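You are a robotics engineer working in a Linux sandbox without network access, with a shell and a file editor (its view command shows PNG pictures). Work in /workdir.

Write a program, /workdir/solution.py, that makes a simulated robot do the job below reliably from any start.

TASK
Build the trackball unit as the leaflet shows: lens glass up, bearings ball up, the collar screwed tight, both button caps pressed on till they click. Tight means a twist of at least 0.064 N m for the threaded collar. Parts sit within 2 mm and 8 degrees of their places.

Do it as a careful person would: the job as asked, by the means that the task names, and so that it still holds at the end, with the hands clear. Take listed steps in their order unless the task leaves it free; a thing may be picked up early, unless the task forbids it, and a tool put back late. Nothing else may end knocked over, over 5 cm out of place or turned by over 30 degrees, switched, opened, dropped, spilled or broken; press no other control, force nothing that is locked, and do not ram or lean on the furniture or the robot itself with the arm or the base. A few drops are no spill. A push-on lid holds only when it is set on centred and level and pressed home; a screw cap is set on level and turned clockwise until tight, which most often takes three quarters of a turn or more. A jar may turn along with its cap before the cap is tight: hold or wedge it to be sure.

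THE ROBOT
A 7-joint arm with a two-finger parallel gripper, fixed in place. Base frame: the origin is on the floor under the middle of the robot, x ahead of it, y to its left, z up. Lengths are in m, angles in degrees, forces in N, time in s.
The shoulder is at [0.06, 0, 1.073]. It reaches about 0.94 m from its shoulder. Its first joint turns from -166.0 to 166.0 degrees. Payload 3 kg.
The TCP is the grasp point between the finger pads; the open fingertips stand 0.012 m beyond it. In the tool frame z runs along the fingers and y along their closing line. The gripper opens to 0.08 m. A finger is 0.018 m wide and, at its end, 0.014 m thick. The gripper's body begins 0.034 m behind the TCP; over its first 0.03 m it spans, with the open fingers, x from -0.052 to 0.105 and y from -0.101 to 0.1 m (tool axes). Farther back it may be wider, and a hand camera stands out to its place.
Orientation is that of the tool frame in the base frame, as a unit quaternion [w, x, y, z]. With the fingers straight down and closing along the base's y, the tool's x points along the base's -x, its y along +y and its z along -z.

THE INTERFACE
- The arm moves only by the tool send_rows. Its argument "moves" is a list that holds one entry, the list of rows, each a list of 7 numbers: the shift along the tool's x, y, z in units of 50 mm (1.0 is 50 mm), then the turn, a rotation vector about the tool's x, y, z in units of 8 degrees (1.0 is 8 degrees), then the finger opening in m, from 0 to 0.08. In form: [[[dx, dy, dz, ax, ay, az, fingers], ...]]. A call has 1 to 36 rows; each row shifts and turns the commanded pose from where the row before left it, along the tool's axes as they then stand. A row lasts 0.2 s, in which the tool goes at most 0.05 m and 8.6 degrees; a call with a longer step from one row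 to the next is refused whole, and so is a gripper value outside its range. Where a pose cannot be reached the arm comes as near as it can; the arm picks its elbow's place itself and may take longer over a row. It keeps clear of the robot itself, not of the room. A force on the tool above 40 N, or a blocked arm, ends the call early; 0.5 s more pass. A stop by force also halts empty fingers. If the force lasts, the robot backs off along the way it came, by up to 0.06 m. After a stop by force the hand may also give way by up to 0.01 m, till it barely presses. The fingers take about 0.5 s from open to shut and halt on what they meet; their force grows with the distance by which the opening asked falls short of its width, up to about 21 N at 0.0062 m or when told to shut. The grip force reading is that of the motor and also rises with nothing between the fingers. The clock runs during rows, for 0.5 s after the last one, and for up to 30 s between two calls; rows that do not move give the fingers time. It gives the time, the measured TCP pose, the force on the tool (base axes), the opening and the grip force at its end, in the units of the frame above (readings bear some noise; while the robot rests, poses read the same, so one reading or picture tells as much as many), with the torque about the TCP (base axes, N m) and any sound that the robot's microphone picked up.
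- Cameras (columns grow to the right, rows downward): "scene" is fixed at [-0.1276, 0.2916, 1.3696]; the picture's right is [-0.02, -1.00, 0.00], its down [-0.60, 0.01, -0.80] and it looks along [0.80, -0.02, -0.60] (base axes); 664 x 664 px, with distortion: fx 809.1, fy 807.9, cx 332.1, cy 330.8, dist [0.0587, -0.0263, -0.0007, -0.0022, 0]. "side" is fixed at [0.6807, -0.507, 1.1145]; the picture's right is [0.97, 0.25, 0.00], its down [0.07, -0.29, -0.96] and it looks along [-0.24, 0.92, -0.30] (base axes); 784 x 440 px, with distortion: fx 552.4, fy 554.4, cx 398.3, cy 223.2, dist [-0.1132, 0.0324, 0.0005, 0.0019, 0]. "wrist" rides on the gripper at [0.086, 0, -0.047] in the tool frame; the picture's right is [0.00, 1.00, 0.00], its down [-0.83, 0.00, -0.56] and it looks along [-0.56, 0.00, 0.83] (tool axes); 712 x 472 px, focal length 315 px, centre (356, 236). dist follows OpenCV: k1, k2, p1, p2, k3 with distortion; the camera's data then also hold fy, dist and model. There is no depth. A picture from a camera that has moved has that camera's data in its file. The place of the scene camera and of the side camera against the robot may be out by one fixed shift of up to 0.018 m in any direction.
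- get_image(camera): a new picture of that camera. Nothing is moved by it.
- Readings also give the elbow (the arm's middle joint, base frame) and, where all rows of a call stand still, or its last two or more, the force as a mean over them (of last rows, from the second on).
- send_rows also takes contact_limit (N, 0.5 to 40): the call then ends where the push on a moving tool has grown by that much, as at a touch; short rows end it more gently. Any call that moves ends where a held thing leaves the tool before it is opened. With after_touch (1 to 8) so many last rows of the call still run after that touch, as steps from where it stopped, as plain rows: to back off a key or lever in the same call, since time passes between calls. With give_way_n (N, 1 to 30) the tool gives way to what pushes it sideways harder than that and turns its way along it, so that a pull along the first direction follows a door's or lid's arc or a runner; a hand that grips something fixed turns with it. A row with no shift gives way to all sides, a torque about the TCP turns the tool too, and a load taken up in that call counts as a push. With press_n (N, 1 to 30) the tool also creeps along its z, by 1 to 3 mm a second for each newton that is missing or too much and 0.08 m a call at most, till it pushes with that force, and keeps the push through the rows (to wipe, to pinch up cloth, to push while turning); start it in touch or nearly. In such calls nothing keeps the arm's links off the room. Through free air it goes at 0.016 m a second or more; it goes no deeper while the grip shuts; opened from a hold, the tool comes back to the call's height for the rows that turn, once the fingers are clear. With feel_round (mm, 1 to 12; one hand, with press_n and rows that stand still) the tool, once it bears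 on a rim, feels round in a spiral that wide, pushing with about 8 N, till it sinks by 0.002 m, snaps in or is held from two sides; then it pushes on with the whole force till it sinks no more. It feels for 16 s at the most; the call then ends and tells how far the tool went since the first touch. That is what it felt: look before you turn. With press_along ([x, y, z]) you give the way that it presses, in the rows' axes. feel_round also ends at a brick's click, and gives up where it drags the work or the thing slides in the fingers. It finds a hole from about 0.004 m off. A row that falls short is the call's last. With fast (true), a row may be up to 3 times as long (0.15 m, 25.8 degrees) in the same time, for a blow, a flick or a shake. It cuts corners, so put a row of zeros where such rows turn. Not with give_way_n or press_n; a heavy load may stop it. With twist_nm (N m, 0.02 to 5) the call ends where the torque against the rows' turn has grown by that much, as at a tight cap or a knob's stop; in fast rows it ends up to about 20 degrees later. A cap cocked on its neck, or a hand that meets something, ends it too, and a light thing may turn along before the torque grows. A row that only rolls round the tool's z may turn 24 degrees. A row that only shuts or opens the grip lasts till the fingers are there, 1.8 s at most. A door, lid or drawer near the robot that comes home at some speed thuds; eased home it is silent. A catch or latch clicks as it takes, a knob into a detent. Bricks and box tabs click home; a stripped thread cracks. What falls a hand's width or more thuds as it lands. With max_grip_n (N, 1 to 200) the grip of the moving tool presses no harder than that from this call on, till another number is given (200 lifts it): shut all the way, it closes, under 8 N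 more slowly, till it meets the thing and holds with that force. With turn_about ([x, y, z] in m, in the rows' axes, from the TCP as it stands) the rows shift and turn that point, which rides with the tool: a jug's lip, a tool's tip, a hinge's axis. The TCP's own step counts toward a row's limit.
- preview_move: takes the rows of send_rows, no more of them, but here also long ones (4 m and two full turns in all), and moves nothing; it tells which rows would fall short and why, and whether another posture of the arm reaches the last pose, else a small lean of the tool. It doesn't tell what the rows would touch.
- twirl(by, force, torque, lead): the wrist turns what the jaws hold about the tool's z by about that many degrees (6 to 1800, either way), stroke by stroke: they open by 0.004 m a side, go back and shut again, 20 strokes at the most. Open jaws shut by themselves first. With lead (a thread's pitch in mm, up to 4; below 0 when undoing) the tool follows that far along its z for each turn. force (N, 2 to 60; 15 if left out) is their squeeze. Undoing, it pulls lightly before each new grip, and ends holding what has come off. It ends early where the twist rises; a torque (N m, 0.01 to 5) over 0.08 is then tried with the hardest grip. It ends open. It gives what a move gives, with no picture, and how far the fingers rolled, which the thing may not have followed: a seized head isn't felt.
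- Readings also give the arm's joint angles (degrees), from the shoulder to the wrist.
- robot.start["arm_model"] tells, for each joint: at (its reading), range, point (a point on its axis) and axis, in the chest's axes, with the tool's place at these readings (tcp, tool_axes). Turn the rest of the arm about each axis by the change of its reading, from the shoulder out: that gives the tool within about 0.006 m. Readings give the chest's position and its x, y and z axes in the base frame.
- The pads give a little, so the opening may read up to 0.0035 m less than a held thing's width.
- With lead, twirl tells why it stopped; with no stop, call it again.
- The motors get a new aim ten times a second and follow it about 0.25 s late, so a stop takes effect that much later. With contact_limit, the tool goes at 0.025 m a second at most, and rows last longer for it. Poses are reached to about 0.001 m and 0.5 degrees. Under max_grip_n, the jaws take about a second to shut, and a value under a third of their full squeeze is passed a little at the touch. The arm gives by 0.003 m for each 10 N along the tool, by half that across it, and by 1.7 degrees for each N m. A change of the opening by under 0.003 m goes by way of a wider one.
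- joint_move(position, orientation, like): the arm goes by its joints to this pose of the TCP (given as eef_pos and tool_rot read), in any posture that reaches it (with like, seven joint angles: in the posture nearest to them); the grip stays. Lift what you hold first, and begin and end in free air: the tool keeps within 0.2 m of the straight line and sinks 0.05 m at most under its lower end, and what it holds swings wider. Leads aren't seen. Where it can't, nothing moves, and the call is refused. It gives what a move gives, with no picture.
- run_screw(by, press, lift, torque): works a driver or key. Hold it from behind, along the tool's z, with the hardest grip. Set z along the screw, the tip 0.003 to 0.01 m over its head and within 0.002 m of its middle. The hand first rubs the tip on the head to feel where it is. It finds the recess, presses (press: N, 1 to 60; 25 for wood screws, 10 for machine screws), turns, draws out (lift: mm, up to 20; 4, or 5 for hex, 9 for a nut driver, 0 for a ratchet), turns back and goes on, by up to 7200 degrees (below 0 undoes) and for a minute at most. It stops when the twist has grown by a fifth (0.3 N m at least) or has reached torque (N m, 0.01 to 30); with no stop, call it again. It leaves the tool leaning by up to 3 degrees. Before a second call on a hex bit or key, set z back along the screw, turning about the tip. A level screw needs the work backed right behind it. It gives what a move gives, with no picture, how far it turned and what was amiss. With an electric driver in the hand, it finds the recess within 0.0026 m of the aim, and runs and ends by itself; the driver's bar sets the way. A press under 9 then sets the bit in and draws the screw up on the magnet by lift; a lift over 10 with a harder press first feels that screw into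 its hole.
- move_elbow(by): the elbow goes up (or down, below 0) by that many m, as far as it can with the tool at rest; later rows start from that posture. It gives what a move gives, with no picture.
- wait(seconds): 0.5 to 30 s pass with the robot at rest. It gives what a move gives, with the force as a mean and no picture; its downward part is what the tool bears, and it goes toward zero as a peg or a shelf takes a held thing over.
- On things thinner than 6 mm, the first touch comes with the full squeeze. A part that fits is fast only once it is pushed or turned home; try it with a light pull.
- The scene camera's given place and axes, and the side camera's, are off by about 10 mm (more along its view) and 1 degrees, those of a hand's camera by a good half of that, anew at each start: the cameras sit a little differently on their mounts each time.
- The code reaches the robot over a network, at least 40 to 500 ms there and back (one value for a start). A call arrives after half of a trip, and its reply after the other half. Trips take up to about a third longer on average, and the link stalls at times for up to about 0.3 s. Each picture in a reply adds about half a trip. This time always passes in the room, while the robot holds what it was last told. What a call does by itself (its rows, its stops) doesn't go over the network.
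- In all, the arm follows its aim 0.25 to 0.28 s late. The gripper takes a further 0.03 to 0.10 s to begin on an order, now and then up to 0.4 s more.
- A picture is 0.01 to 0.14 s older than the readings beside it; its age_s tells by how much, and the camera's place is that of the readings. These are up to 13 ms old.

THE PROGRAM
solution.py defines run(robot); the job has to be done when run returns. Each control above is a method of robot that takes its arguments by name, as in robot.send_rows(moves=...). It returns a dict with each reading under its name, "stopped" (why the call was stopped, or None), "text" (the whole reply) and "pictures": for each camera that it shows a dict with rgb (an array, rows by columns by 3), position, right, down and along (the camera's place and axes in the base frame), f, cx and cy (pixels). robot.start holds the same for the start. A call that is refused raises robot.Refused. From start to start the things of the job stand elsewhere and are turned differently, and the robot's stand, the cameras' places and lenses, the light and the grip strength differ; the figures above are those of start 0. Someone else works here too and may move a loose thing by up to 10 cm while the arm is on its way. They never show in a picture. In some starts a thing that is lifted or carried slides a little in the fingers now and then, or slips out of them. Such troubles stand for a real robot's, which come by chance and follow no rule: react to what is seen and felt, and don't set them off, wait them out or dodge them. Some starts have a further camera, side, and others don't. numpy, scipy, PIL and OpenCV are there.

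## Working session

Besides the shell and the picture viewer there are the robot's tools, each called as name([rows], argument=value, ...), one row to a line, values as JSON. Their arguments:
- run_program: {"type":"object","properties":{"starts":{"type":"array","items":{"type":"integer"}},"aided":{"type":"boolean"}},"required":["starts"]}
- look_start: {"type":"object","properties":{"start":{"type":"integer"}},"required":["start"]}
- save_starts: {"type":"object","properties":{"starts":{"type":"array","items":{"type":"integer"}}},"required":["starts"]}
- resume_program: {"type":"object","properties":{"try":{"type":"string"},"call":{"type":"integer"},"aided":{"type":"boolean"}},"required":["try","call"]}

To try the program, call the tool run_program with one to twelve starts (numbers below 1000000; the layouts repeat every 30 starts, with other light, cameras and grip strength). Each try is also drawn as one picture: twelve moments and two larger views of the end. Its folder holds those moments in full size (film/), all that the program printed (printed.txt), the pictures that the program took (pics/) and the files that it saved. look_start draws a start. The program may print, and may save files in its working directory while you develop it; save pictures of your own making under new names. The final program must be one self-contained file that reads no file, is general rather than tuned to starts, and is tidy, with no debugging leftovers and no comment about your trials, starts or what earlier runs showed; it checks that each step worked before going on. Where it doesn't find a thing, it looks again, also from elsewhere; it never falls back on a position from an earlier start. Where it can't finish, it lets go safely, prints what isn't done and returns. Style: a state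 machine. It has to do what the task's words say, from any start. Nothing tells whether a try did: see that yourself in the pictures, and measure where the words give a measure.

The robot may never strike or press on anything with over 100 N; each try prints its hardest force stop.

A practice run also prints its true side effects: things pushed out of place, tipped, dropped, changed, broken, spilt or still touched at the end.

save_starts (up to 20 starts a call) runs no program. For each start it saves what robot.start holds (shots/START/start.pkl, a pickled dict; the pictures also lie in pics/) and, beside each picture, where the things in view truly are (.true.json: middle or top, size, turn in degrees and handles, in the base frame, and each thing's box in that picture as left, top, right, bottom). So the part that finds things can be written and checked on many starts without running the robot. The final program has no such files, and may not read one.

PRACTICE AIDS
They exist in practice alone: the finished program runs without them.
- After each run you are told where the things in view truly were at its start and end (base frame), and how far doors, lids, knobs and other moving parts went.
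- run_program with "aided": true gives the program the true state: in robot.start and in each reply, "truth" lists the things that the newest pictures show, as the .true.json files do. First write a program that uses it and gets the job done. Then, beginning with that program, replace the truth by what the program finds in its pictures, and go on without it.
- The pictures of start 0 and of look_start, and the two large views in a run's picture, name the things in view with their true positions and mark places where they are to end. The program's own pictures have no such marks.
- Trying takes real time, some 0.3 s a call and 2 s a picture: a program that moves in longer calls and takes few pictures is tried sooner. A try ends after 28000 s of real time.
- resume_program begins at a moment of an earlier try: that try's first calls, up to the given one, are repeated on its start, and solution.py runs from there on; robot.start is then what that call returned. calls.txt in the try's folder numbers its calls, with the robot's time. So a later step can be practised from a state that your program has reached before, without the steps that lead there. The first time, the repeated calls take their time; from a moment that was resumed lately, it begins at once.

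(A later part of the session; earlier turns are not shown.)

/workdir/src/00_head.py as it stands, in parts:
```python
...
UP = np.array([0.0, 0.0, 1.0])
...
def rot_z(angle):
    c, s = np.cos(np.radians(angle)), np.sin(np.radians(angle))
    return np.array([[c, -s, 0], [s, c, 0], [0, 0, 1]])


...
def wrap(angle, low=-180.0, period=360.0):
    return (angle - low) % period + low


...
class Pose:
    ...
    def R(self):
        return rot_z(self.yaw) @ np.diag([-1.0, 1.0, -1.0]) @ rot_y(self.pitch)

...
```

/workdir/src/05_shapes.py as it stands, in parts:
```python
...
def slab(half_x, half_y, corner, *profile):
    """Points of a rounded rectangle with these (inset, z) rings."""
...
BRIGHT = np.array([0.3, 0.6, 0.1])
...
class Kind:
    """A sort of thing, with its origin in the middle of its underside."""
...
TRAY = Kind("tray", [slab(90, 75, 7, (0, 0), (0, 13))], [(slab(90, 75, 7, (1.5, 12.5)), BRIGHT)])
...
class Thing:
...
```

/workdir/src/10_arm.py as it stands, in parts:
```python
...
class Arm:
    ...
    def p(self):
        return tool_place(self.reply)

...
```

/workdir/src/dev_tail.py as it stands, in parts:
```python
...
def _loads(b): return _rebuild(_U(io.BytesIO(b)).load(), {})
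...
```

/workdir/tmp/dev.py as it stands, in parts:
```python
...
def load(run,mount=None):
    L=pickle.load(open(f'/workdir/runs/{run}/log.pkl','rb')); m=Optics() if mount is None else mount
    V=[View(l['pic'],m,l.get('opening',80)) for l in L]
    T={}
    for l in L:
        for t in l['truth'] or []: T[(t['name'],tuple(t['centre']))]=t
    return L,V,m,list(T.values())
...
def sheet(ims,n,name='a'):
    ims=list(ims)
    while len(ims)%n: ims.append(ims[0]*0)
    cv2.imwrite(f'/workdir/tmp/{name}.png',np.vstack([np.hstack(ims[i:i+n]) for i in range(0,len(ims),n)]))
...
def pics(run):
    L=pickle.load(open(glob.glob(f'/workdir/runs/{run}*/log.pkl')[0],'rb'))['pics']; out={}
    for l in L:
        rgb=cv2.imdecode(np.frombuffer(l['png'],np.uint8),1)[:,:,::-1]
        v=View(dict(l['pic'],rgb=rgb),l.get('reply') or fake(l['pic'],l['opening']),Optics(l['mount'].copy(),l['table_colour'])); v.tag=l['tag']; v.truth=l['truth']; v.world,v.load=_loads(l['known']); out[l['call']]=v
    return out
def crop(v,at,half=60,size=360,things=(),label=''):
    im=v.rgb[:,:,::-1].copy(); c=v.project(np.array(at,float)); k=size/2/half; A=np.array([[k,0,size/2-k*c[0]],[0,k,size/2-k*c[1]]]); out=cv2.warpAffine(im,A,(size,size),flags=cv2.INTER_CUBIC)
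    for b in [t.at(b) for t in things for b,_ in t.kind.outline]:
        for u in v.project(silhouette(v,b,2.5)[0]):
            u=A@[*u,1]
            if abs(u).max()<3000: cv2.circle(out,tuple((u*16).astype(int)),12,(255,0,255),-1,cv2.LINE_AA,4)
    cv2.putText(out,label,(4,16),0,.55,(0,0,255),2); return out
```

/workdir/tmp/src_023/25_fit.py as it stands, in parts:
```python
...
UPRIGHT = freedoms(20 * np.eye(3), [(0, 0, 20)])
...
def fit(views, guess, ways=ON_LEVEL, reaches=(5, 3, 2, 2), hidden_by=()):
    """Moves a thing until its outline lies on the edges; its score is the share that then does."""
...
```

```bash
cd /workdir; cp -r src tmp/src_e16; python3 mk.py; cat tmp/drops.py; cat tmp/judge.py; cat tmp/lg.sh
```

```text
105428
# drops.py RUN: what became of each dropped part
exec(open('/workdir/tmp/dev.py').read())
import re
NM={'board':'board','carrier':'carrier','lens':'lens','bearing':'ball bearing','ball':'red ball','collar':'collar','orange cap':'cap','white cap':'cap'}
AB={'find_part':'f','pick':'p','insert':'i','release':'r','next_step':'OK','recover':'R','put_aside':'a','examine_foot':'x','search':'s','place_foot':'','tighten':'t','press_home':'h','give_up':'GIVEUP','finish':'','find_work':'W','survey':'','calibrate':'','nudge':'n','clear_way':'c'}
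for d in sorted(glob.glob(f'/workdir/runs/{sys.argv[1]}*')):
    log=open(d+'/dev.log').read().split('\n'); L=pickle.load(open(d+'/log.pkl','rb'))['pics']
    steps={}
    for l in log:
        m=re.match(r'(\d+) (\w+):([a-z ]+)(\d+) (.*)',l)
        if not m: continue
        c,st,kind,k,rest=m.groups(); e=steps.setdefault(int(k),dict(kind=kind,seq='',c0=int(c),tr=[],drop=[])); e['c1']=int(c)
        if rest.startswith('>>'): e['seq']+=AB.get(st,'?')
        if rest.startswith('TROUBLE'):
            if 'DROP' in rest or 'left' in rest: e['drop'].append(int(c)); e['seq']+='[D]' if 'DROP' in rest else '[slip]'
            else: e['seq']+='!'; e['tr'].append(c+' '+re.sub(r'the |stopped in row \d+: ','',rest[8:])[:30])
    print(d[14:],log[-2].split()[0],'DONE' if 'built' in open(d+'/printed.txt').read() else 'FAILED')
    for k,e in steps.items():
        if e['seq'].lstrip('W') in ('fpirOK','fpitrOK','','pxfpirOK','xfpirOK','fpfpirOK'): continue
        where=''
        for c in e['drop'][:2]:
            for l in L:
                if l['call']>c and l['truth']:
                    w=_loads(l['known'])[0]
                    if not w.foot: continue
                    known=[t.middle for t in w.loose+w.mounted if NM[t.kind.name]==NM[e['kind']]]
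                    T=[t for t in l['truth'] if NM[e['kind']] in t['name'] and all(flat(np.array(t['centre'])*1000-p)>4 for p in known)]
                    if T: where+=f" @{c} {w.foot.local(np.array(T[0]['centre'])*1000).round().astype(int).tolist()} tilt {T[0]['tilt']}"; break
        print('   ',e['kind']+str(k),f"{e['c0']}+{e['c1']-e['c0']}",e['seq'][:70],where,'|'.join(e['tr'][:4]))
# judge.py RUN: true end state in the foot's frame, from the last aided picture
exec(open('/workdir/tmp/dev.py').read())
for d in sorted(glob.glob(f'/workdir/runs/{sys.argv[1]}*')):
    log=open(d+'/dev.log').read().split('\n'); tr=[l for l in log if 'TROUBLE' in l]
    pk=[l for l in log if ' peck ' in l]
    print(d[14:],log[-2][:60],'| pecks',len(pk),'| troubles',len(tr))
#!/bin/bash
# lg.sh RUN [pattern to drop]
for f in /workdir/runs/$1*/dev.log; do echo "== $f"; grep -v -E "${2:->>|refit| take |   down|check_load|release.* foot|stroke.*None| found | feet }" $f | sed -E 's/, / /g; s/stopped in row ([0-9]+): /r\1 /; s/; the commanded pose.*//; s/ [a-z_]+:/ /; s/r[0-9]+ (the torque|it sank).*//' | cut -c1-150; done
```

run_program(starts=[66,69], aided=true)

```text
start 66: the program ran to its end; ended at 1076 s after 510 calls; force stops 0; side effects: none; picture: runs/030_start66/film.png
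truly, at the start (base frame, m): weighted foot middle [0.55, 0.383, 0.757], turned 92.0 degrees; blue sensor board middle [0.317, 0.699, 0.755], turned -25.0 degrees; bearing carrier middle [0.3, 0.455, 0.747], turned 135.0 degrees; lens barrel middle [0.398, 0.738, 0.747], turned -162.0 degrees; ball bearing unit middle [0.279, 0.582, 0.748], turned 40.0 degrees; ball bearing unit middle [0.512, 0.619, 0.748], turned 158.0 degrees; ball bearing unit middle [0.296, 0.785, 0.748], turned 148.0 degrees; red ball middle [0.246, 0.663, 0.761], turned -69.0 degrees; threaded collar middle [0.421, 0.442, 0.766], turned 5.0 degrees; button cap middle [0.709, 0.299, 0.746], turned -44.0 degrees; button cap middle [0.628, 0.187, 0.746], turned -140.0 degrees; small parts tray middle [0.325, 0.651, 0.746], turned -45.0 degrees; leaflet middle [0.639, 0.681, 0.873], turned -45.0 degrees
truly, at the end (base frame, m): weighted foot middle [0.55, 0.383, 0.757], turned 92.0 degrees; blue sensor board middle [0.549, 0.383, 0.766], turned 91.0 degrees; bearing carrier middle [0.549, 0.383, 0.772], turned 91.0 degrees; lens barrel middle [0.549, 0.383, 0.775], turned 178.0 degrees; ball bearing unit middle [0.556, 0.395, 0.782], turned 34.0 degrees; ball bearing unit middle [0.536, 0.383, 0.782], turned 125.0 degrees; ball bearing unit middle [0.556, 0.372, 0.782], turned 130.0 degrees; red ball middle [0.549, 0.383, 0.802], turned -69.0 degrees; threaded collar middle [0.55, 0.383, 0.782], turned 6.0 degrees; button cap middle [0.551, 0.336, 0.763], turned -88.0 degrees; button cap middle [0.549, 0.43, 0.763], turned -88.0 degrees; leaflet middle [0.639, 0.681, 0.873], turned -45.0 degrees; small parts tray middle [0.328, 0.644, 0.746], turned -50.0 degrees
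pick: the fingers did not get the bearing
pick: the fingers did not get the bearing
pick: the fingers met something
pick: the fingers met something
insert: stopped in row 8: the held thing left the tool; the commanded pose is now the measured one
The trackball unit is built.

start 69: the program ran to its end; ended at 671 s after 334 calls; force stops 0; side effects: none; picture: runs/030_start69/film.png
truly, at the start (base frame, m): weighted foot middle [0.641, 0.048, 0.757], turned 146.0 degrees; blue sensor board middle [0.768, 0.27, 0.755], turned -70.0 degrees; bearing carrier middle [0.614, 0.181, 0.747], turned -77.0 degrees; lens barrel middle [0.587, 0.25, 0.747], turned -11.0 degrees; ball bearing unit middle [0.719, 0.359, 0.748], turned -150.0 degrees; ball bearing unit middle [0.65, -0.086, 0.748], turned 13.0 degrees; ball bearing unit middle [0.664, -0.042, 0.748], turned 114.0 degrees; red ball middle [0.633, 0.312, 0.757], turned -91.0 degrees; threaded collar middle [0.726, -0.147, 0.766], turned -11.0 degrees; button cap middle [0.792, -0.252, 0.746], turned 14.0 degrees; button cap middle [0.794, 0.055, 0.746], turned 174.0 degrees
truly, at the end (base frame, m): weighted foot middle [0.64, 0.047, 0.757], turned 144.0 degrees; blue sensor board middle [0.64, 0.047, 0.766], turned 144.0 degrees; bearing carrier middle [0.64, 0.047, 0.772], turned 144.0 degrees; lens barrel middle [0.64, 0.047, 0.775], turned -12.0 degrees; ball bearing unit middle [0.635, 0.059, 0.782], turned -156.0 degrees; ball bearing unit middle [0.653, 0.046, 0.782], turned 8.0 degrees; ball bearing unit middle [0.632, 0.036, 0.782], turned 98.0 degrees; red ball middle [0.64, 0.047, 0.802], turned -92.0 degrees; threaded collar middle [0.64, 0.047, 0.782], turned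 -12.0 degrees; button cap middle [0.679, 0.02, 0.763], turned 144.0 degrees; button cap middle [0.602, 0.075, 0.763], turned 145.0 degrees; small parts tray middle [0.74, 0.23, 0.746], turned -90.0 degrees; leaflet middle [0.957, 0.026, 0.873], turned -91.0 degrees
insert: stopped in row 11: the held thing left the tool; the commanded pose is now the measured one
The trackball unit is built.
```

```bash
cd /workdir; python3 tmp/drops.py 030; grep -n "bearing3\|bearing4\|bearing5" runs/030_start66/dev.log | grep -v "  down" | cut -c1-170 | head -120
```

```text
030_start66 510 DONE
    bearing5 189+166 fp!Rxsxfp!Rxsxfp!Rxsxfp!RxsxfpfpirOK  204 fingers did not get bearing|238 fingers did not get bearing|265 fingers met something|292 fingers met something
    orange cap8 438+50 fpi[slip]RxfpirxOK  @450 [-197, -73, 6] tilt 0 
030_start69 334 DONE
    board0 0+76 Wfpi[slip]RxfpirOK  @38 [20, -185, 6] tilt 0 
84:121 find_part:bearing3 >> t=240.7 real=256 cpu=32
85:125 find_part:bearing3 target [(np.float64(0.7620105764742343), np.float64(0.0))]
86:125 pick:bearing3 >> t=249.1 real=264 cpu=34
87:129 pick:bearing3  refit bearing d [0.47, 0.08, 0.0] -0.04 s 0.85
88:132 pick:bearing3  take [-2.16, -0.02, 17.26] [0.08, 0.14] -155.40 s 0.85 w 9.40
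89:132 insert:bearing3 >> t=262.9 real=275 cpu=34
90:135 insert:bearing3  load 0.68 False [-0.05, -0.0, 0.81] 179.75
91:135 insert:bearing3  check_load [-2.21, -0.02, 18.07] [0.21, 0.14] -155.40 s 0.68 w 8.70
92:135 insert:bearing3  refit carrier d [0.03, -0.33, 0.0] 0.11 s 0.93
97:141 insert:bearing3 peck True [0.92, 0.67, 4.62] [-0.27, -0.11, 0.2]
98:141 release:bearing3 >> t=278.2 real=300 cpu=35
99:144 release:bearing3 foot [0.08, -0.35, 0.0] 0.11 0.86
100:144 release:bearing3  refit bearing d [-0.05, 0.47, -0.34] 0.03 s 0.88
101:144 release:bearing3  refit bearing d [0.0, -0.01, -0.2] 0.02 s 0.26
102:144 release:bearing3  refit bearing d [-0.01, 0.02, 0.21] 0.01 s 0.29
103:144 release:bearing3  refit bearing d [-0.03, 0.05, -2.76] 0.01 s 0.19
104:144 release:bearing3 seen [0.47, 0.03, -0.34] 0.75 0.03 0.88
105:144 next_step:bearing3 >> t=280.8 real=304 cpu=35
106:144 find_part:bearing4 >> t=280.8 real=304 cpu=35
107:148 find_part:bearing4 target [(np.float64(0.7952546360191308), np.float64(0.0))]
108:148 pick:bearing4 >> t=290.1 real=312 cpu=36
109:152 pick:bearing4  refit bearing d [0.24, -0.33, 0.0] -2.46 s 0.79
110:155 pick:bearing4  take [-5.26, 0.01, 14.54] [19.5, -0.05] 78.21 s 0.79 w 9.30
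111:157 pick:bearing4  load 0.86 False [0.06, 0.0, -0.04] 160.19
112:157 pick:bearing4  check_load [-5.2, 0.01, 14.5] [19.42, -0.04] 78.21 s 0.86 w 9.30
113:161 find_part:bearing4 >> t=317.6 real=337 cpu=37
114:166 find_part:bearing4 target [(np.float64(0.8668781905386687), np.float64(0.0))]
115:166 pick:bearing4 >> t=329.5 real=347 cpu=38
116:170 pick:bearing4  refit bearing d [0.02, 0.0, 0.0] 0.65 s 0.87
117:173 pick:bearing4  take [-1.95, -0.02, 17.06] [-0.04, 0.16] -63.46 s 0.87 w 9.10
118:173 insert:bearing4 >> t=343.8 real=357 cpu=38
119:177 insert:bearing4  load 0.82 False [-0.08, -0.0, 0.55] 179.82
120:177 insert:bearing4  check_load [-2.03, -0.02, 17.61] [0.1, 0.16] -63.46 s 0.82 w 8.70
121:177 insert:bearing4  refit carrier d [-0.19, -0.44, 0.0] 0.15 s 0.91
124:180 insert:bearing4 peck False [0.05, -0.25, 0.65] [-0.32, 0.22, -2.29]
128:186 insert:bearing4 peck True [0.05, -0.2, 4.11] [0.13, 0.12, -0.05]
129:186 release:bearing4 >> t=367.5 real=393 cpu=39
130:189 release:bearing4 foot [-0.24, 0.17, 0.0] -0.18 0.86
131:189 release:bearing4  refit bearing d [0.0, -0.0, 0.79] 0.02 s 0.75
132:189 release:bearing4  refit bearing d [0.09, 0.05, -1.56] 0.00 s 0.76
133:189 release:bearing4  refit bearing d [0.2, 0.15, 0.16] 0.01 s 0.28
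134:189 release:bearing4  refit bearing d [0.05, 0.01, -1.59] 0.00 s 0.34
135:189 release:bearing4 seen [0.05, -0.09, 0.94] 0.28 0.00 0.76
136:189 next_step:bearing4 >> t=370.1 real=396 cpu=39
137:189 find_part:bearing5 >> t=370.1 real=396 cpu=39
138:197 find_part:bearing5 target [(np.float64(0.8166080608032227), np.float64(0.0))]
139:197 pick:bearing5 >> t=395.2 real=416 cpu=41
140:201 pick:bearing5  refit bearing d [0.09, 0.37, 0.0] 2.17 s 0.76
141:204 pick:bearing5 TROUBLE the fingers did not get the bearing
142:204 recover:bearing5 >> t=414.0 real=432 cpu=41
143:205 examine_foot:bearing5 >> t=415.0 real=432 cpu=41
144:215 examine_foot:bearing5  refit foot d [-0.02, -0.16, 0.0] 0.10 s 0.91
145:215 examine_foot:bearing5 foot [-0.02, -0.16, 0.0] 0.10 0.91
146:215 examine_foot:bearing5  refit bearing d [0.06, 0.02, -0.68] -0.00 s 0.05
147:215 examine_foot:bearing5  refit bearing d [-0.01, -0.04, -1.23] 0.00 s 0.05
148:215 examine_foot:bearing5  refit bearing d [0.07, -0.04, 1.79] 0.00 s 0.06
149:215 examine_foot:bearing5  refit bearing d [0.0, 0.01, 0.41] -0.02 s 0.15
150:215 examine_foot:bearing5 seen [0.01, -0.0, 9.41] 0.14 -0.02 0.15
151:215 search:bearing5 >> t=444.3 real=454 cpu=44
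152:221 examine_foot:bearing5 >> t=460.4 real=467 cpu=45
153:227 examine_foot:bearing5  refit foot d [0.03, -0.15, 0.0] -0.06 s 0.84
154:227 examine_foot:bearing5 foot [0.03, -0.15, 0.0] -0.06 0.84
155:227 examine_foot:bearing5  refit bearing d [-0.36, 0.23, 0.4] -0.00 s 0.77
156:227 examine_foot:bearing5  refit bearing d [-0.19, 0.18, -2.14] -0.01 s 0.71
157:227 examine_foot:bearing5  refit bearing d [-0.12, -0.15, -1.24] 0.00 s 0.23
158:227 examine_foot:bearing5  refit bearing d [0.02, -0.03, -2.2] 0.00 s 0.18
159:227 examine_foot:bearing5 seen [0.25, 0.35, 0.4] 0.73 -0.00 0.77
160:227 place_foot:bearing5 >> t=477.6 real=481 cpu=46
161:227 find_part:bearing5 >> t=477.6 real=481 cpu=46
162:231 find_part:bearing5 target [(np.float64(0.8006477706907502), np.float64(0.0))]
163:231 pick:bearing5 >> t=486.7 real=488 cpu=48
164:235 pick:bearing5  refit bearing d [-0.14, 0.4, 0.0] 3.13 s 0.68
165:238 pick:bearing5 TROUBLE the fingers did not get the bearing
166:238 recover:bearing5 >> t=502.7 real=501 cpu=48
167:239 examine_foot:bearing5 >> t=503.7 real=502 cpu=48
168:245 examine_foot:bearing5  refit foot d [0.07, -0.0, 0.0] 0.07 s 0.88
169:245 examine_foot:bearing5 foot [0.07, -0.0, 0.0] 0.07 0.88
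170:245 examine_foot:bearing5  refit bearing d [0.0, -0.04, -3.09] -0.00 s 0.24
171:245 examine_foot:bearing5  refit bearing d [0.01, -0.1, -0.14] 0.01 s 0.04
172:245 examine_foot:bearing5  refit bearing d [-0.06, -0.01, 0.87] -0.01 s 0.06
173:245 examine_foot:bearing5  refit bearing d [-0.06, -0.02, 0.58] 0.01 s 0.14
174:245 examine_foot:bearing5 seen [-0.04, 0.0, -3.09] 0.13 -0.00 0.24
175:245 search:bearing5 >> t=519.7 real=515 cpu=50
176:249 examine_foot:bearing5 >> t=530.7 real=525 cpu=52
177:255 examine_foot:bearing5  refit foot d [-0.1, 0.1, 0.0] -0.02 s 0.88
178:255 examine_foot:bearing5 foot [-0.1, 0.1, 0.0] -0.02 0.88
179:255 examine_foot:bearing5  refit bearing d [-0.32, 0.31, 0.48] -0.00 s 0.89
180:255 examine_foot:bearing5  refit bearing d [-0.11, 0.23, -1.96] -0.01 s 0.87
181:255 examine_foot:bearing5  refit bearing d [0.0, 0.0, 0.0] 0.00 s 0.17
182:255 examine_foot:bearing5  refit bearing d [0.08, 0.14, -1.35] 0.02 s 0.16
183:255 examine_foot:bearing5 seen [0.32, 0.31, 0.48] 0.64 -0.00 0.89
184:255 place_foot:bearing5 >> t=548.3 real=537 cpu=53
185:255 find_part:bearing5 >> t=548.3 real=537 cpu=53
186:259 find_part:bearing5 target [(np.float64(0.7530618767925434), np.float64(0.0))]
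187:259 pick:bearing5 >> t=557.3 real=546 cpu=55
188:263 pick:bearing5  refit bearing d [-0.17, -0.1, 0.0] -2.39 s 0.53
189:265 pick:bearing5 TROUBLE the fingers met something
190:265 recover:bearing5 >> t=578.9 real=568 cpu=63
191:266 examine_foot:bearing5 >> t=579.7 real=569 cpu=63
192:272 examine_foot:bearing5  refit foot d [0.06, 0.03, 0.0] 0.02 s 0.87
193:272 examine_foot:bearing5 foot [0.06, 0.03, 0.0] 0.02 0.87
194:272 examine_foot:bearing5  refit bearing d [0.07, 0.0, -1.18] 0.00 s 0.11
195:272 examine_foot:bearing5  refit bearing d [-0.06, 0.02, 2.63] 0.00 s 0.16
196:272 examine_foot:bearing5  refit bearing d [-0.05, -0.01, -0.19] -0.00 s 0.20
197:272 examine_foot:bearing5  refit bearing d [0.25, -0.1, 1.22] -0.01 s 0.22
198:272 examine_foot:bearing5 seen [-0.11, -0.25, 10.22] 0.39 -0.01 0.22
199:272 search:bearing5 >> t=595.0 real=585 cpu=66
200:276 examine_foot:bearing5 >> t=606.3 real=594 cpu=67
201:282 examine_foot:bearing5  refit foot d [0.08, 0.03, 0.0] -0.03 s 0.88
202:282 examine_foot:bearing5 foot [0.08, 0.03, 0.0] -0.03 0.88
203:282 examine_foot:bearing5  refit bearing d [-0.31, 0.32, 0.58] 0.02 s 0.86
204:282 examine_foot:bearing5  refit bearing d [-0.11, 0.17, -1.87] 0.00 s 0.80
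205:282 examine_foot:bearing5  refit bearing d [0.0, 0.0, 0.0] 0.00 s 0.17
206:282 examine_foot:bearing5  refit bearing d [0.05, 0.05, -2.38] 0.01 s 0.26
207:282 examine_foot:bearing5 seen [0.33, 0.29, 0.58] 0.38 0.02 0.86
208:282 place_foot:bearing5 >> t=623.5 real=610 cpu=69
209:282 find_part:bearing5 >> t=623.5 real=610 cpu=69
210:286 find_part:bearing5 target [(np.float64(0.7992041635215124), np.float64(0.0))]
211:286 pick:bearing5 >> t=632.2 real=618 cpu=70
212:290 pick:bearing5  refit bearing d [0.44, 0.53, 0.0] 2.94 s 0.75
```

```bash
cd /workdir; cat tmp/t30.py; python3 tmp/t30.py 030_start66:197 030_start66:231 030_start66:259 030_start66:286; sed -n '197,206p' runs/030_start66/calls.log | cut -c1-250; grep -n "^20[0-5] \|^26[3-5] " runs/030_start66/calls.log | cut -c1-260
```

```text
# t30.py run:call ... : the target as believed at a pick snapshot, drawn in the last two pictures
exec(open('/workdir/tmp/dev.py').read())
NM={'board':'board','carrier':'carrier','lens':'lens','bearing':'ball bearing','ball':'red ball','collar':'collar','orange cap':'cap','white cap':'cap'}
ims=[]
for a in sys.argv[1:]:
    run,c=a.split(':'); c=int(c); L=pickle.load(open(glob.glob(f'/workdir/runs/{run}*/log.pkl')[0],'rb')); P=pics(run)
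    c=max(k for k in L['snaps'] if k<=c); st=_loads(L['snaps'][c]); t=st['target']; cs=[k for k in P if k<=c][-2:]
    T=min((x for k in cs for x in P[k].truth if NM[t.kind.name] in x['name']),key=lambda x:np.linalg.norm(np.array(x['centre'])*1000-t.middle))
    print(a,st['_state'],t.kind.name,'err',(t.middle-np.array(T['centre'])*1000).round(1),f"tilt {t.tilt:.0f}/{T['tilt']} s {t.score:.2f} r {flat(t.p-SHOULDER):.0f} bottom {t.bottom-st['world'].table:.1f}")
    ims+=[crop(P[k],t.middle,75,300,[t],a) for k in cs]
sheet(ims,4)
030_start66:197 pick bearing err [0.2 0.3 0.1] tilt 0/0 s 0.82 r 622 bottom 0.0
030_start66:231 pick bearing err [ 0.3 -0.2  0.1] tilt 0/0 s 0.80 r 620 bottom 0.0
030_start66:259 pick bearing err [-0.1  0.1  0.1] tilt 0/0 s 0.75 r 619 bottom 0.0
030_start66:286 pick bearing err [-0.3 -0.1  0.1] tilt 0/0 s 0.80 r 619 bottom 0.0
269 examine_foot:bearing5 29 {} 590.4 [544.7, 375.2, 850.8] [-0.6, 0.8, -0.2] [0.0, 0.04, 0.01] 0.0217 0.0 j [6, -5, 38] ['mean force: [0.27, 0.08, 0.15]']
271 examine_foot:bearing5 18 {} 595.0 [541.2, 388.1, 850.4] [-0.1, -0.3, 1.0] [0.0, 0.02, 0.03] 0.0217 0.2 j [-10, 8, 39] ['mean force: [-0.04, 0.14, 0.06]']
273 search:bearing5 15 {} 600.9 [277.1, 582.7, 926.2] [0.8, -0.4, -0.7] [0.02, 0.0, 0.0] 0.0217 0.1 j [6, 25, 44] ['mean force: [-0.31, 0.44, 0.3]']
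275 search:bearing5 22 {} 606.3 [277.6, 579.5, 926.1] [-0.6, 1.0, 0.5] [-0.01, 0.0, -0.01] 0.0217 0.0 j [17, -13, 77] ['mean force: [-0.01, 0.12, 0.12]']
277 examine_foot:bearing5 22 {} 612.1 [559.2, 388.2, 851.7] [-0.3, -0.1, 0.9] [0.01, -0.04, 0.04] 0.0217 0.0 j [29, -24, 43] ['mean force: [0.02, -0.13, 0.04]']
279 examine_foot:bearing5 18 {} 616.8 [553.0, 373.0, 850.4] [0.5, 0.4, 0.0] [0.0, 0.01, 0.02] 0.0217 0.0 j [12, -9, 39] ['mean force: [-0.17, 0.19, -0.23]']
281 examine_foot:bearing5 29 {} 623.5 [546.1, 392.5, 850.4] [-0.1, -1.0, 1.3] [-0.02, 0.0, 0.02] 0.0217 0.0 j [-21, 17, 40] ['mean force: [-0.02, 0.06, 0.04]']
283 find_part:bearing5 13 {} 627.7 [330.0, 542.2, 813.9] [0.1, -0.1, -0.6] [0.0, -0.01, 0.01] 0.0217 0.0 j [4, 32, 36] ['mean force: [-0.29, 0.31, 0.06]']
285 find_part:bearing5 18 {} 632.2 [314.7, 634.3, 813.9] [-0.4, -0.3, -0.7] [-0.02, 0.01, 0.0] 0.0217 0.0 j [9, -3, 75] ['mean force: [-0.2, 0.02, 0.0]']
287 pick:bearing5 1 {} 638.4 [314.8, 634.2, 815.1] [-0.2, 0.3, -0.1] [0.0, 0.02, 0.0] 0.0217 0.0 j [9, -3, 75] []
152:200 pick:bearing5 9 {'contact_limit': 6} 405.3 [278.0, 584.0, 777.4] [-0.1, -1.3, 0.3] [-0.01, -0.01, -0.02] 0.0218 0.1 j [42, -49, 44] ['mean force: [0.15, -0.16, -0.07]']
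153:202 pick:bearing5 1 {} 406.6 [278.2, 584.0, 772.4] [-0.5, -0.6, 0.3] [0.02, 0.02, -0.02] 0.0218 0.1 j [42, -49, 44] []
154:203 pick:bearing5 6 {'contact_limit': 4} 408.4 [277.9, 584.3, 757.3] [-0.1, 0.7, 0.0] [-0.02, 0.02, 0.01] 0.0218 0.2 j [41, -50, 43] []
155:204 pick:bearing5 1 {} 414.0 [278.6, 583.9, 757.7] [-1.0, 0.3, 0.1] [-0.04, -0.03, 0.03] 0.012 20.6 j [41, -50, 43] ['mean force: [-0.35, -0.07, 0.04]']
156:205 recover:bearing5 1 {} 415.0 [278.6, 583.9, 757.7] [0.3, 0.2, -0.3] [0.0, 0.02, 0.03] 0.0198 0.0 j [41, -50, 43] ['mean force: [0.15, 0.01, 0.11]']
193:264 pick:bearing5 1 {} 576.8 [272.6, 576.4, 772.7] [0.9, 0.1, -0.2] [0.02, 0.02, 0.01] 0.0217 0.1 j [33, -40, 38] []
194:265 pick:bearing5 8 {'contact_limit': 4} 578.9 [272.3, 576.1, 761.2] [-1.1, -0.6, 0.0] [-0.06, -0.04, -0.02] 0.0217 0.1 j [32, -41, 37] ["stopped in row 8: the force on the tool changed by as much as was asked; the commanded pose now lies on the row's line
```

View /workdir/tmp/a.png

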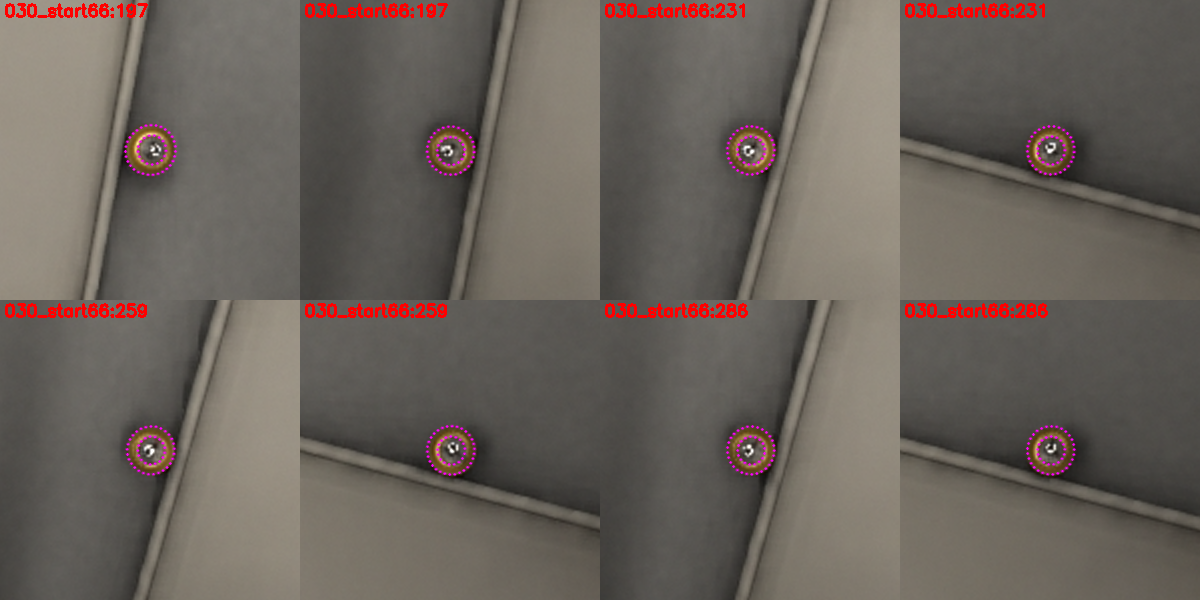

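```bash
cd /workdir; cat tmp/dev.py; cat > tmp/t32.py <<'E'
# t32.py RUNPREFIX: believed tray vs truth at the start of every run
exec(open('/workdir/tmp/dev.py').read())
for d in sorted(sum([glob.glob(f'/workdir/runs/{a}*') for a in sys.argv[1:]],[])):
    if not os.path.exists(d+'/log.pkl'): continue
    L=pickle.load(open(d+'/log.pkl','rb'))['pics']
    for l in L:
        if l['tag'].startswith('find_part') and l['truth']:
            w=_loads(l['known'])[0]; T=[t for t in l['truth'] if 'tray' in t['name']]
            if T:
                T=T[0]; print(d[14:],(w.tray.middle-np.array(T['centre'])*1000).round(1),round(wrap(w.tray.yaw-T['yaw'],-90,180),1),round(w.tray.score,2), T['size']); break
E
python3 - <<'E'
import pickle
L=pickle.load(open('/workdir/runs/030_start66/log.pkl','rb'))['pics']
print([t for t in L[0]['truth'] if 'tray' in t['name']])
E
```

```text
import glob,pickle,sys,time
for _f in sorted(glob.glob('/workdir/src/[0-9]*.py')): exec(compile(open(_f).read(),_f,'exec'))
np.set_printoptions(precision=2,suppress=True,linewidth=200)
def load(run,mount=None):
    L=pickle.load(open(f'/workdir/runs/{run}/log.pkl','rb')); m=Optics() if mount is None else mount
    V=[View(l['pic'],m,l.get('opening',80)) for l in L]
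    T={}
    for l in L:
        for t in l['truth'] or []: T[(t['name'],tuple(t['centre']))]=t
    return L,V,m,list(T.values())
SURVEYS=[f.split('/')[3] for f in sorted(glob.glob('/workdir/runs/01[45]_*/log.pkl'))]
def draw(view,things,crop=None,size=480,fingers=False):
    im=view.rgb[:,:,::-1].copy()
    if crop is None: A=np.array([[1.,0,0],[0,1,0]]); out=im
    else:
        c=view.project(things[0].middle); k=size/2/crop; A=np.array([[k,0,size/2-k*c[0]],[0,k,size/2-k*c[1]]]); out=cv2.warpAffine(im,A,(size,size),flags=cv2.INTER_CUBIC)
    B=[t.at(b) for t in things for b,_ in t.kind.outline]
    if fingers: B+=[b@view.tool_axes.T+view.tcp for b in finger_bodies(view.opening)]
    for b in B:
        for u in view.project(silhouette(view,b,2.5)[0]):
            u=A@[*u,1]
            if abs(u).max()<3000: cv2.circle(out,tuple((u*16).astype(int)),14,(255,0,255),-1,cv2.LINE_AA,4)
    return out
def sheet(ims,n,name='a'):
    ims=list(ims)
    while len(ims)%n: ims.append(ims[0]*0)
    cv2.imwrite(f'/workdir/tmp/{name}.png',np.vstack([np.hstack(ims[i:i+n]) for i in range(0,len(ims),n)]))
CALL0=0
exec(open('/workdir/src/dev_tail.py').read())
def fake(pic,opening):
    A=Rotation.from_matrix(np.array([pic['right'],pic['down'],pic['along']]).T).as_matrix()@CAMERA_AXES.T; q=Rotation.from_matrix(A).as_quat()
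    return dict(eef_pos=np.array(pic['position'])-A@CAMERA_PLACE/1000,tool_rot=[q[3],*q[:3]],grip_width=opening/1000)
def pics(run):
    L=pickle.load(open(glob.glob(f'/workdir/runs/{run}*/log.pkl')[0],'rb'))['pics']; out={}
    for l in L:
        rgb=cv2.imdecode(np.frombuffer(l['png'],np.uint8),1)[:,:,::-1]
        v=View(dict(l['pic'],rgb=rgb),l.get('reply') or fake(l['pic'],l['opening']),Optics(l['mount'].copy(),l['table_colour'])); v.tag=l['tag']; v.truth=l['truth']; v.world,v.load=_loads(l['known']); out[l['call']]=v
    return out
def crop(v,at,half=60,size=360,things=(),label=''):
    im=v.rgb[:,:,::-1].copy(); c=v.project(np.array(at,float)); k=size/2/half; A=np.array([[k,0,size/2-k*c[0]],[0,k,size/2-k*c[1]]]); out=cv2.warpAffine(im,A,(size,size),flags=cv2.INTER_CUBIC)
    for b in [t.at(b) for t in things for b,_ in t.kind.outline]:
        for u in v.project(silhouette(v,b,2.5)[0]):
            u=A@[*u,1]
            if abs(u).max()<3000: cv2.circle(out,tuple((u*16).astype(int)),12,(255,0,255),-1,cv2.LINE_AA,4)
    cv2.putText(out,label,(4,16),0,.55,(0,0,255),2); return out
[]
```

```bash
cd /workdir; python3 - <<'E'
import pickle
L=pickle.load(open('/workdir/runs/030_start66/log.pkl','rb'))['pics']
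for l in L[:14]:
    print(l['call'],[t for t in l['truth'] if 'tray' in t['name']])
E
```

```text
3 []
5 [{'name': 'small parts tray', 'centre': [0.325, 0.651, 0.746], 'size': [0.18, 0.15, 0.013], 'yaw': -45.0, 'tilt': 0, 'foot_top_z': [0.74, 0.753]}]
7 [{'name': 'small parts tray', 'centre': [0.325, 0.651, 0.746], 'size': [0.18, 0.15, 0.013], 'yaw': -45.0, 'tilt': 0, 'foot_top_z': [0.74, 0.753]}]
9 [{'name': 'small parts tray', 'centre': [0.325, 0.651, 0.746], 'size': [0.18, 0.15, 0.013], 'yaw': -45.0, 'tilt': 0, 'foot_top_z': [0.74, 0.753]}]
11 [{'name': 'small parts tray', 'centre': [0.325, 0.651, 0.746], 'size': [0.18, 0.15, 0.013], 'yaw': -45.0, 'tilt': 0, 'foot_top_z': [0.74, 0.753]}]
13 [{'name': 'small parts tray', 'centre': [0.325, 0.651, 0.746], 'size': [0.18, 0.15, 0.013], 'yaw': -45.0, 'tilt': 0, 'foot_top_z': [0.74, 0.753]}]
15 [{'name': 'small parts tray', 'centre': [0.325, 0.651, 0.746], 'size': [0.18, 0.15, 0.013], 'yaw': -45.0, 'tilt': 0, 'foot_top_z': [0.74, 0.753]}]
17 [{'name': 'small parts tray', 'centre': [0.325, 0.651, 0.746], 'size': [0.18, 0.15, 0.013], 'yaw': -45.0, 'tilt': 0, 'foot_top_z': [0.74, 0.753]}]
19 [{'name': 'small parts tray', 'centre': [0.325, 0.651, 0.746], 'size': [0.18, 0.15, 0.013], 'yaw': -45.0, 'tilt': 0, 'foot_top_z': [0.74, 0.753]}]
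21 [{'name': 'small parts tray', 'centre': [0.325, 0.651, 0.746], 'size': [0.18, 0.15, 0.013], 'yaw': -45.0, 'tilt': 0, 'foot_top_z': [0.74, 0.753]}]
23 [{'name': 'small parts tray', 'centre': [0.325, 0.651, 0.746], 'size': [0.18, 0.15, 0.013], 'yaw': -45.0, 'tilt': 0, 'foot_top_z': [0.74, 0.753]}]
25 [{'name': 'small parts tray', 'centre': [0.325, 0.651, 0.746], 'size': [0.18, 0.15, 0.013], 'yaw': -45.0, 'tilt': 0, 'foot_top_z': [0.74, 0.753]}]
27 [{'name': 'small parts tray', 'centre': [0.325, 0.651, 0.746], 'size': [0.18, 0.15, 0.013], 'yaw': -45.0, 'tilt': 0, 'foot_top_z': [0.74, 0.753]}]
30 [{'name': 'small parts tray', 'centre': [0.325, 0.651, 0.746], 'size': [0.18, 0.15, 0.013], 'yaw': -45.0, 'tilt': 0, 'foot_top_z': [0.74, 0.753]}]
```

```bash
cd /workdir; python3 tmp/t32.py 021 023 028 029 030; python3 - <<'E'
exec(open('/workdir/tmp/dev.py').read())
L=pickle.load(open('/workdir/runs/030_start66/log.pkl','rb'))['pics']
last=None
for l in L:
    T=[(t['centre'],t['yaw']) for t in l['truth'] if 'tray' in t['name']]
    if T and T!=last: print(l['call'],l['tag'],T); last=T
E
```

```text
021_start61 [-0.8 -1.3 -0.5] -0.1 0.61 [0.18, 0.15, 0.013]
021_start63 [-0.9 -1.4 -0.5] 0.1 0.43 [0.18, 0.15, 0.013]
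021_start64 [-0.9 -1.  -0.5] 0.0 0.44 [0.18, 0.15, 0.013]
021_start66 [-0.5 -2.  -0.5] -0.0 0.56 [0.18, 0.15, 0.013]
021_start67 [-0.6 -2.2 -0.5] -0.5 0.56 [0.18, 0.15, 0.013]
021_start68 [-1.2 -1.7 -0.5] 0.0 0.43 [0.18, 0.15, 0.013]
021_start69 [-1.9 -1.4 -0.5] 0.1 0.49 [0.18, 0.15, 0.013]
021_start70 [-0.7 -2.1 -0.5] 0.1 0.46 [0.18, 0.15, 0.013]
021_start72 [-0.5 -2.3 -0.5] -0.3 0.52 [0.18, 0.15, 0.013]
021_start73 [-0.2 -1.8 -0.5] 0.0 0.45 [0.18, 0.15, 0.013]
021_start74 [-2.6  0.2 -0.5] 0.6 0.41 [0.18, 0.15, 0.013]
021_start75 [-1.1 -1.9 -0.5] 0.2 0.5 [0.18, 0.15, 0.013]
023_start76 [-1.1 -3.1  0.5] -0.5 0.4 [0.18, 0.15, 0.013]
023_start77 [-1.3 -0.6  0.5] -0.4 0.36 [0.18, 0.15, 0.013]
023_start78 [-1.3 -3.4  0.5] 0.0 0.44 [0.18, 0.15, 0.013]
023_start79 [-2.1 -1.6  0.5] 0.5 0.37 [0.18, 0.15, 0.013]
023_start80 [-1.6 -2.3  0.5] 0.2 0.54 [0.18, 0.15, 0.013]
023_start81 [-1.1 -2.2  0.5] -0.0 0.47 [0.18, 0.15, 0.013]
023_start82 [-1.3 -1.1  0.5] -0.6 0.4 [0.18, 0.15, 0.013]
023_start83 [-0.6 -1.9  0.5] 0.0 0.52 [0.18, 0.15, 0.013]
023_start84 [-1.8 -3.   0.5] 0.2 0.4 [0.18, 0.15, 0.013]
023_start85 [-1.5 -1.3  0.5] -0.2 0.42 [0.18, 0.15, 0.013]
023_start86 [-2.4 -2.6  0.5] -0.0 0.45 [0.18, 0.15, 0.013]
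023_start87 [-1.  -2.9  0.5] -0.0 0.52 [0.18, 0.15, 0.013]
028_start89 [-0.2 -3.6  0.5] -0.4 0.36 [0.18, 0.15, 0.013]
029_start88 [-1.3 -1.8  0.5] 0.2 0.37 [0.18, 0.15, 0.013]
029_start90 [-0.5 -1.   0.5] -0.1 0.39 [0.18, 0.15, 0.013]
029_start91 [-1.9 -2.6  0.5] -0.1 0.56 [0.18, 0.15, 0.013]
029_start92 [-0.5 -2.2  0.5] -0.4 0.41 [0.18, 0.15, 0.013]
029_start93 [-0.6 -1.   0.5] 0.1 0.54 [0.18, 0.15, 0.013]
029_start94 [ 0.6 -2.7  0.5] -0.0 0.5 [0.18, 0.15, 0.013]
029_start95 [-0.  -0.8  0.5] -0.7 0.41 [0.18, 0.15, 0.013]
029_start96 [-0.3 -2.6  0.5] -0.1 0.43 [0.18, 0.15, 0.013]
029_start97 [-1.9 -2.5  0.5] -0.5 0.52 [0.18, 0.15, 0.013]
029_start98 [-1.7 -2.7  0.5] -0.7 0.41 [0.18, 0.15, 0.013]
029_start99 [-2.8 -0.4  0.5] -0.1 0.45 [0.18, 0.15, 0.013]
030_start66 [-1.1 -2.9  0.5] -0.1 0.44 [0.18, 0.15, 0.013]
030_start69 [-2.7 -1.5  0.5] -0.0 0.44 [0.18, 0.15, 0.013]
5 survey:board0 [([0.325, 0.651, 0.746], -45.0)]
207 examine_foot:bearing5 [([0.329, 0.645, 0.746], -50.0)]
241 examine_foot:bearing5 [([0.328, 0.644, 0.746], -50.0)]
```

```bash
cd /workdir; cat > tmp/t33.py <<'E'
exec(open('/workdir/tmp/dev.py').read())
ims=[]
for run in ('030_start66','029_start97'):
    P=pics(run); k0=[k for k in P if P[k].tag.startswith('find_part')][0]; w=P[k0].world; opt=P[k0].optics
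    T=[t for k in P for t in P[k].truth if 'tray' in t['name']][0]
    t=Thing(TRAY,np.array([*(np.array(T['centre'][:2])*1000),740]),rot_z(T['yaw']))
    ks=[k for k in P if P[k].tag.startswith('survey')]
    for k in (ks[1],ks[4],ks[5]):
        v=P[k]; v.optics=opt
        ims.append(crop(v,t.middle,130,520,[t],run))
sheet(ims,3)
E
python3 tmp/t33.py
```

```text
(no output)
```

View /workdir/tmp/a.png

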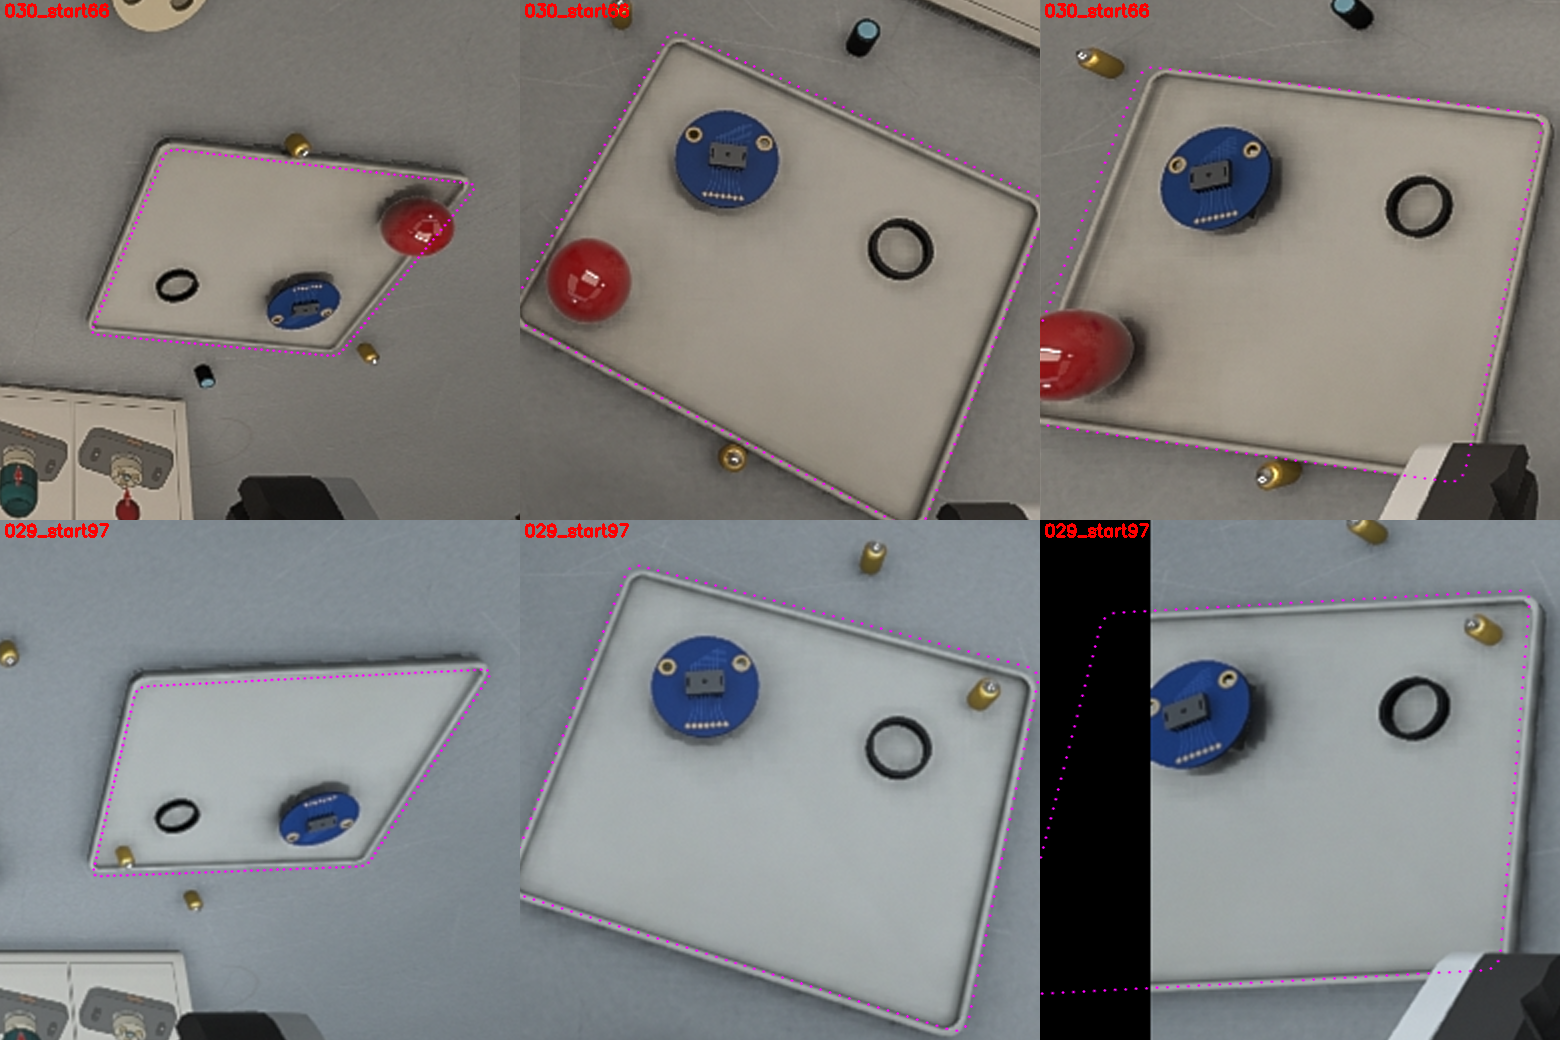

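```bash
cd /workdir; cat > tmp/t34.py <<'E'
exec(open('/workdir/tmp/dev.py').read())
from multiprocessing import Pool
def one(run):
    P=pics(run); k0=[k for k in P if P[k].tag.startswith('find_part')][0]; w=P[k0].world; opt=P[k0].optics
    T=[t for k in P for t in P[k].truth if 'tray' in t['name']][0]
    V=[P[k] for k in P if P[k].tag.startswith('survey')]
    for v in V: v.optics=opt
    out=[]
    for inset in (0.5,1,1.5):
      for z in (8,):
        K=Kind('tray',TRAY.bodies,[(slab(90,75,7,(inset,z)),BRIGHT)])
        t=Thing(K,np.array([*(np.array(T['centre'][:2])*1000),740]),rot_z(T['yaw']))
        f=fit(V,t,UPRIGHT,(4,3,2,2),hidden_by=w.leaflet.bodies)
        out.append([*(f.p-t.p+UP*z),f.score])
    return np.array(out).ravel()
runs=[d[14:] for d in sorted(glob.glob('/workdir/runs/029*')+glob.glob('/workdir/runs/030*'))]
with Pool(4) as p: R=np.array(p.map(one,runs))
print(R.round(2)); print(R.mean(0))
E
python3 tmp/t34.py; nproc
```

```text
[[ 0.56 -0.2   8.36  0.88  0.18 -0.62  9.4   0.73 -0.12 -1.12 10.32  0.56]
 [-0.34  0.05  8.57  0.92 -0.62 -0.1   9.35  0.67 -0.99 -0.16 10.29  0.47]
 [ 0.26 -0.45  8.61  0.89 -0.28 -1.12  9.89  0.78 -0.86 -1.85 11.24  0.68]
 [ 0.62 -0.24  8.93  0.89  0.58 -0.71  9.93  0.72  0.57 -1.22 10.92  0.54]
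 [ 0.02  0.1   8.72  0.93 -0.02 -0.25  9.82  0.74 -0.07 -0.66 10.81  0.58]
 [ 0.17 -0.23  8.62  0.8   0.09 -0.5   9.36  0.57  0.01 -0.75 10.12  0.43]
 [-0.07 -0.36  8.95  0.92  0.03 -0.32 10.02  0.73  0.24 -0.41 11.    0.56]
 [ 0.6  -0.59  8.36  0.85  0.53 -1.04  9.45  0.68  0.47 -1.59 10.49  0.53]
 [-0.72 -0.61  8.68  0.88 -0.89 -1.08  9.92  0.72 -1.   -1.57 10.93  0.59]
 [-0.   -0.14  8.34  0.89 -0.24 -0.52  9.21  0.66 -0.53 -0.75 10.06  0.48]
 [-0.05  0.05  8.99  0.86 -0.62  0.13  9.75  0.65 -1.05 -0.86  8.81  0.51]
 [ 0.37 -0.79  8.34  0.83  0.27 -1.25  9.26  0.7   0.32 -1.64 10.16  0.52]
 [ 0.12 -0.58  8.78  0.89 -0.44 -0.62  9.6   0.68 -0.96 -0.74 10.62  0.51]]
[ 0.12 -0.31  8.63  0.88 -0.11 -0.62  9.61  0.69 -0.3  -1.02 10.44  0.54]
2
```

```bash
cd /workdir; cat tmp/sub.py; cat > tmp/t35.py <<'E'
# which untouched things were moved by someone else
exec(open('/workdir/tmp/dev.py').read())
import collections
C=collections.Counter()
for d in sorted(sum([glob.glob(f'/workdir/runs/{a}*') for a in sys.argv[1:]],[])):
    if not os.path.exists(d+'/log.pkl'): continue
    L=pickle.load(open(d+'/log.pkl','rb'))['pics']; first={}
    for l in L:
        for t in l['truth'] or []:
            n=t['name']
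            if n in ('small parts tray','leaflet','weighted foot'):
                p=np.array(t['centre'])*1000
                if n in first and np.linalg.norm(p-first[n])>8: print(d[14:],n,l['call'],l['tag'],(p-first[n]).round())
                first[n]=p
E
python3 tmp/t35.py 020 021 023 028 029 030
```

```text
def sub(p,a,b):
    p='/workdir/src/'+p; s=open(p).read(); assert s.count(a)==1,(p,a,s.count(a)); open(p,'w').write(s.replace(a,b))
def between(p,a,b,new):
    p='/workdir/src/'+p; s=open(p).read(); i=s.index(a); j=s.index(b,i+1) if b else len(s); open(p,'w').write(s[:i]+new+s[j:])
021_start61 weighted foot 37 examine_foot:board0 [-29. -27.   0.]
021_start61 weighted foot 53 examine_foot:board0 [-14.   0.   0.]
021_start68 weighted foot 37 examine_foot:board0 [ -9. -10.   0.]
021_start72 weighted foot 37 examine_foot:board0 [-11. -11.   0.]
021_start74 weighted foot 37 examine_foot:board0 [-58.  12.   0.]
029_start88 weighted foot 37 examine_foot:board0 [-11.  -9.   0.]
029_start91 weighted foot 37 examine_foot:board0 [-31. -26.   0.]
029_start91 weighted foot 53 examine_foot:board0 [-14.   0.   0.]
029_start92 weighted foot 19 calibrate:board0 [ 46. -53.   0.]
029_start94 weighted foot 19 calibrate:board0 [35. 84.  0.]
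029_start98 weighted foot 63 examine_foot:board0 [-11. -11.   0.]
```

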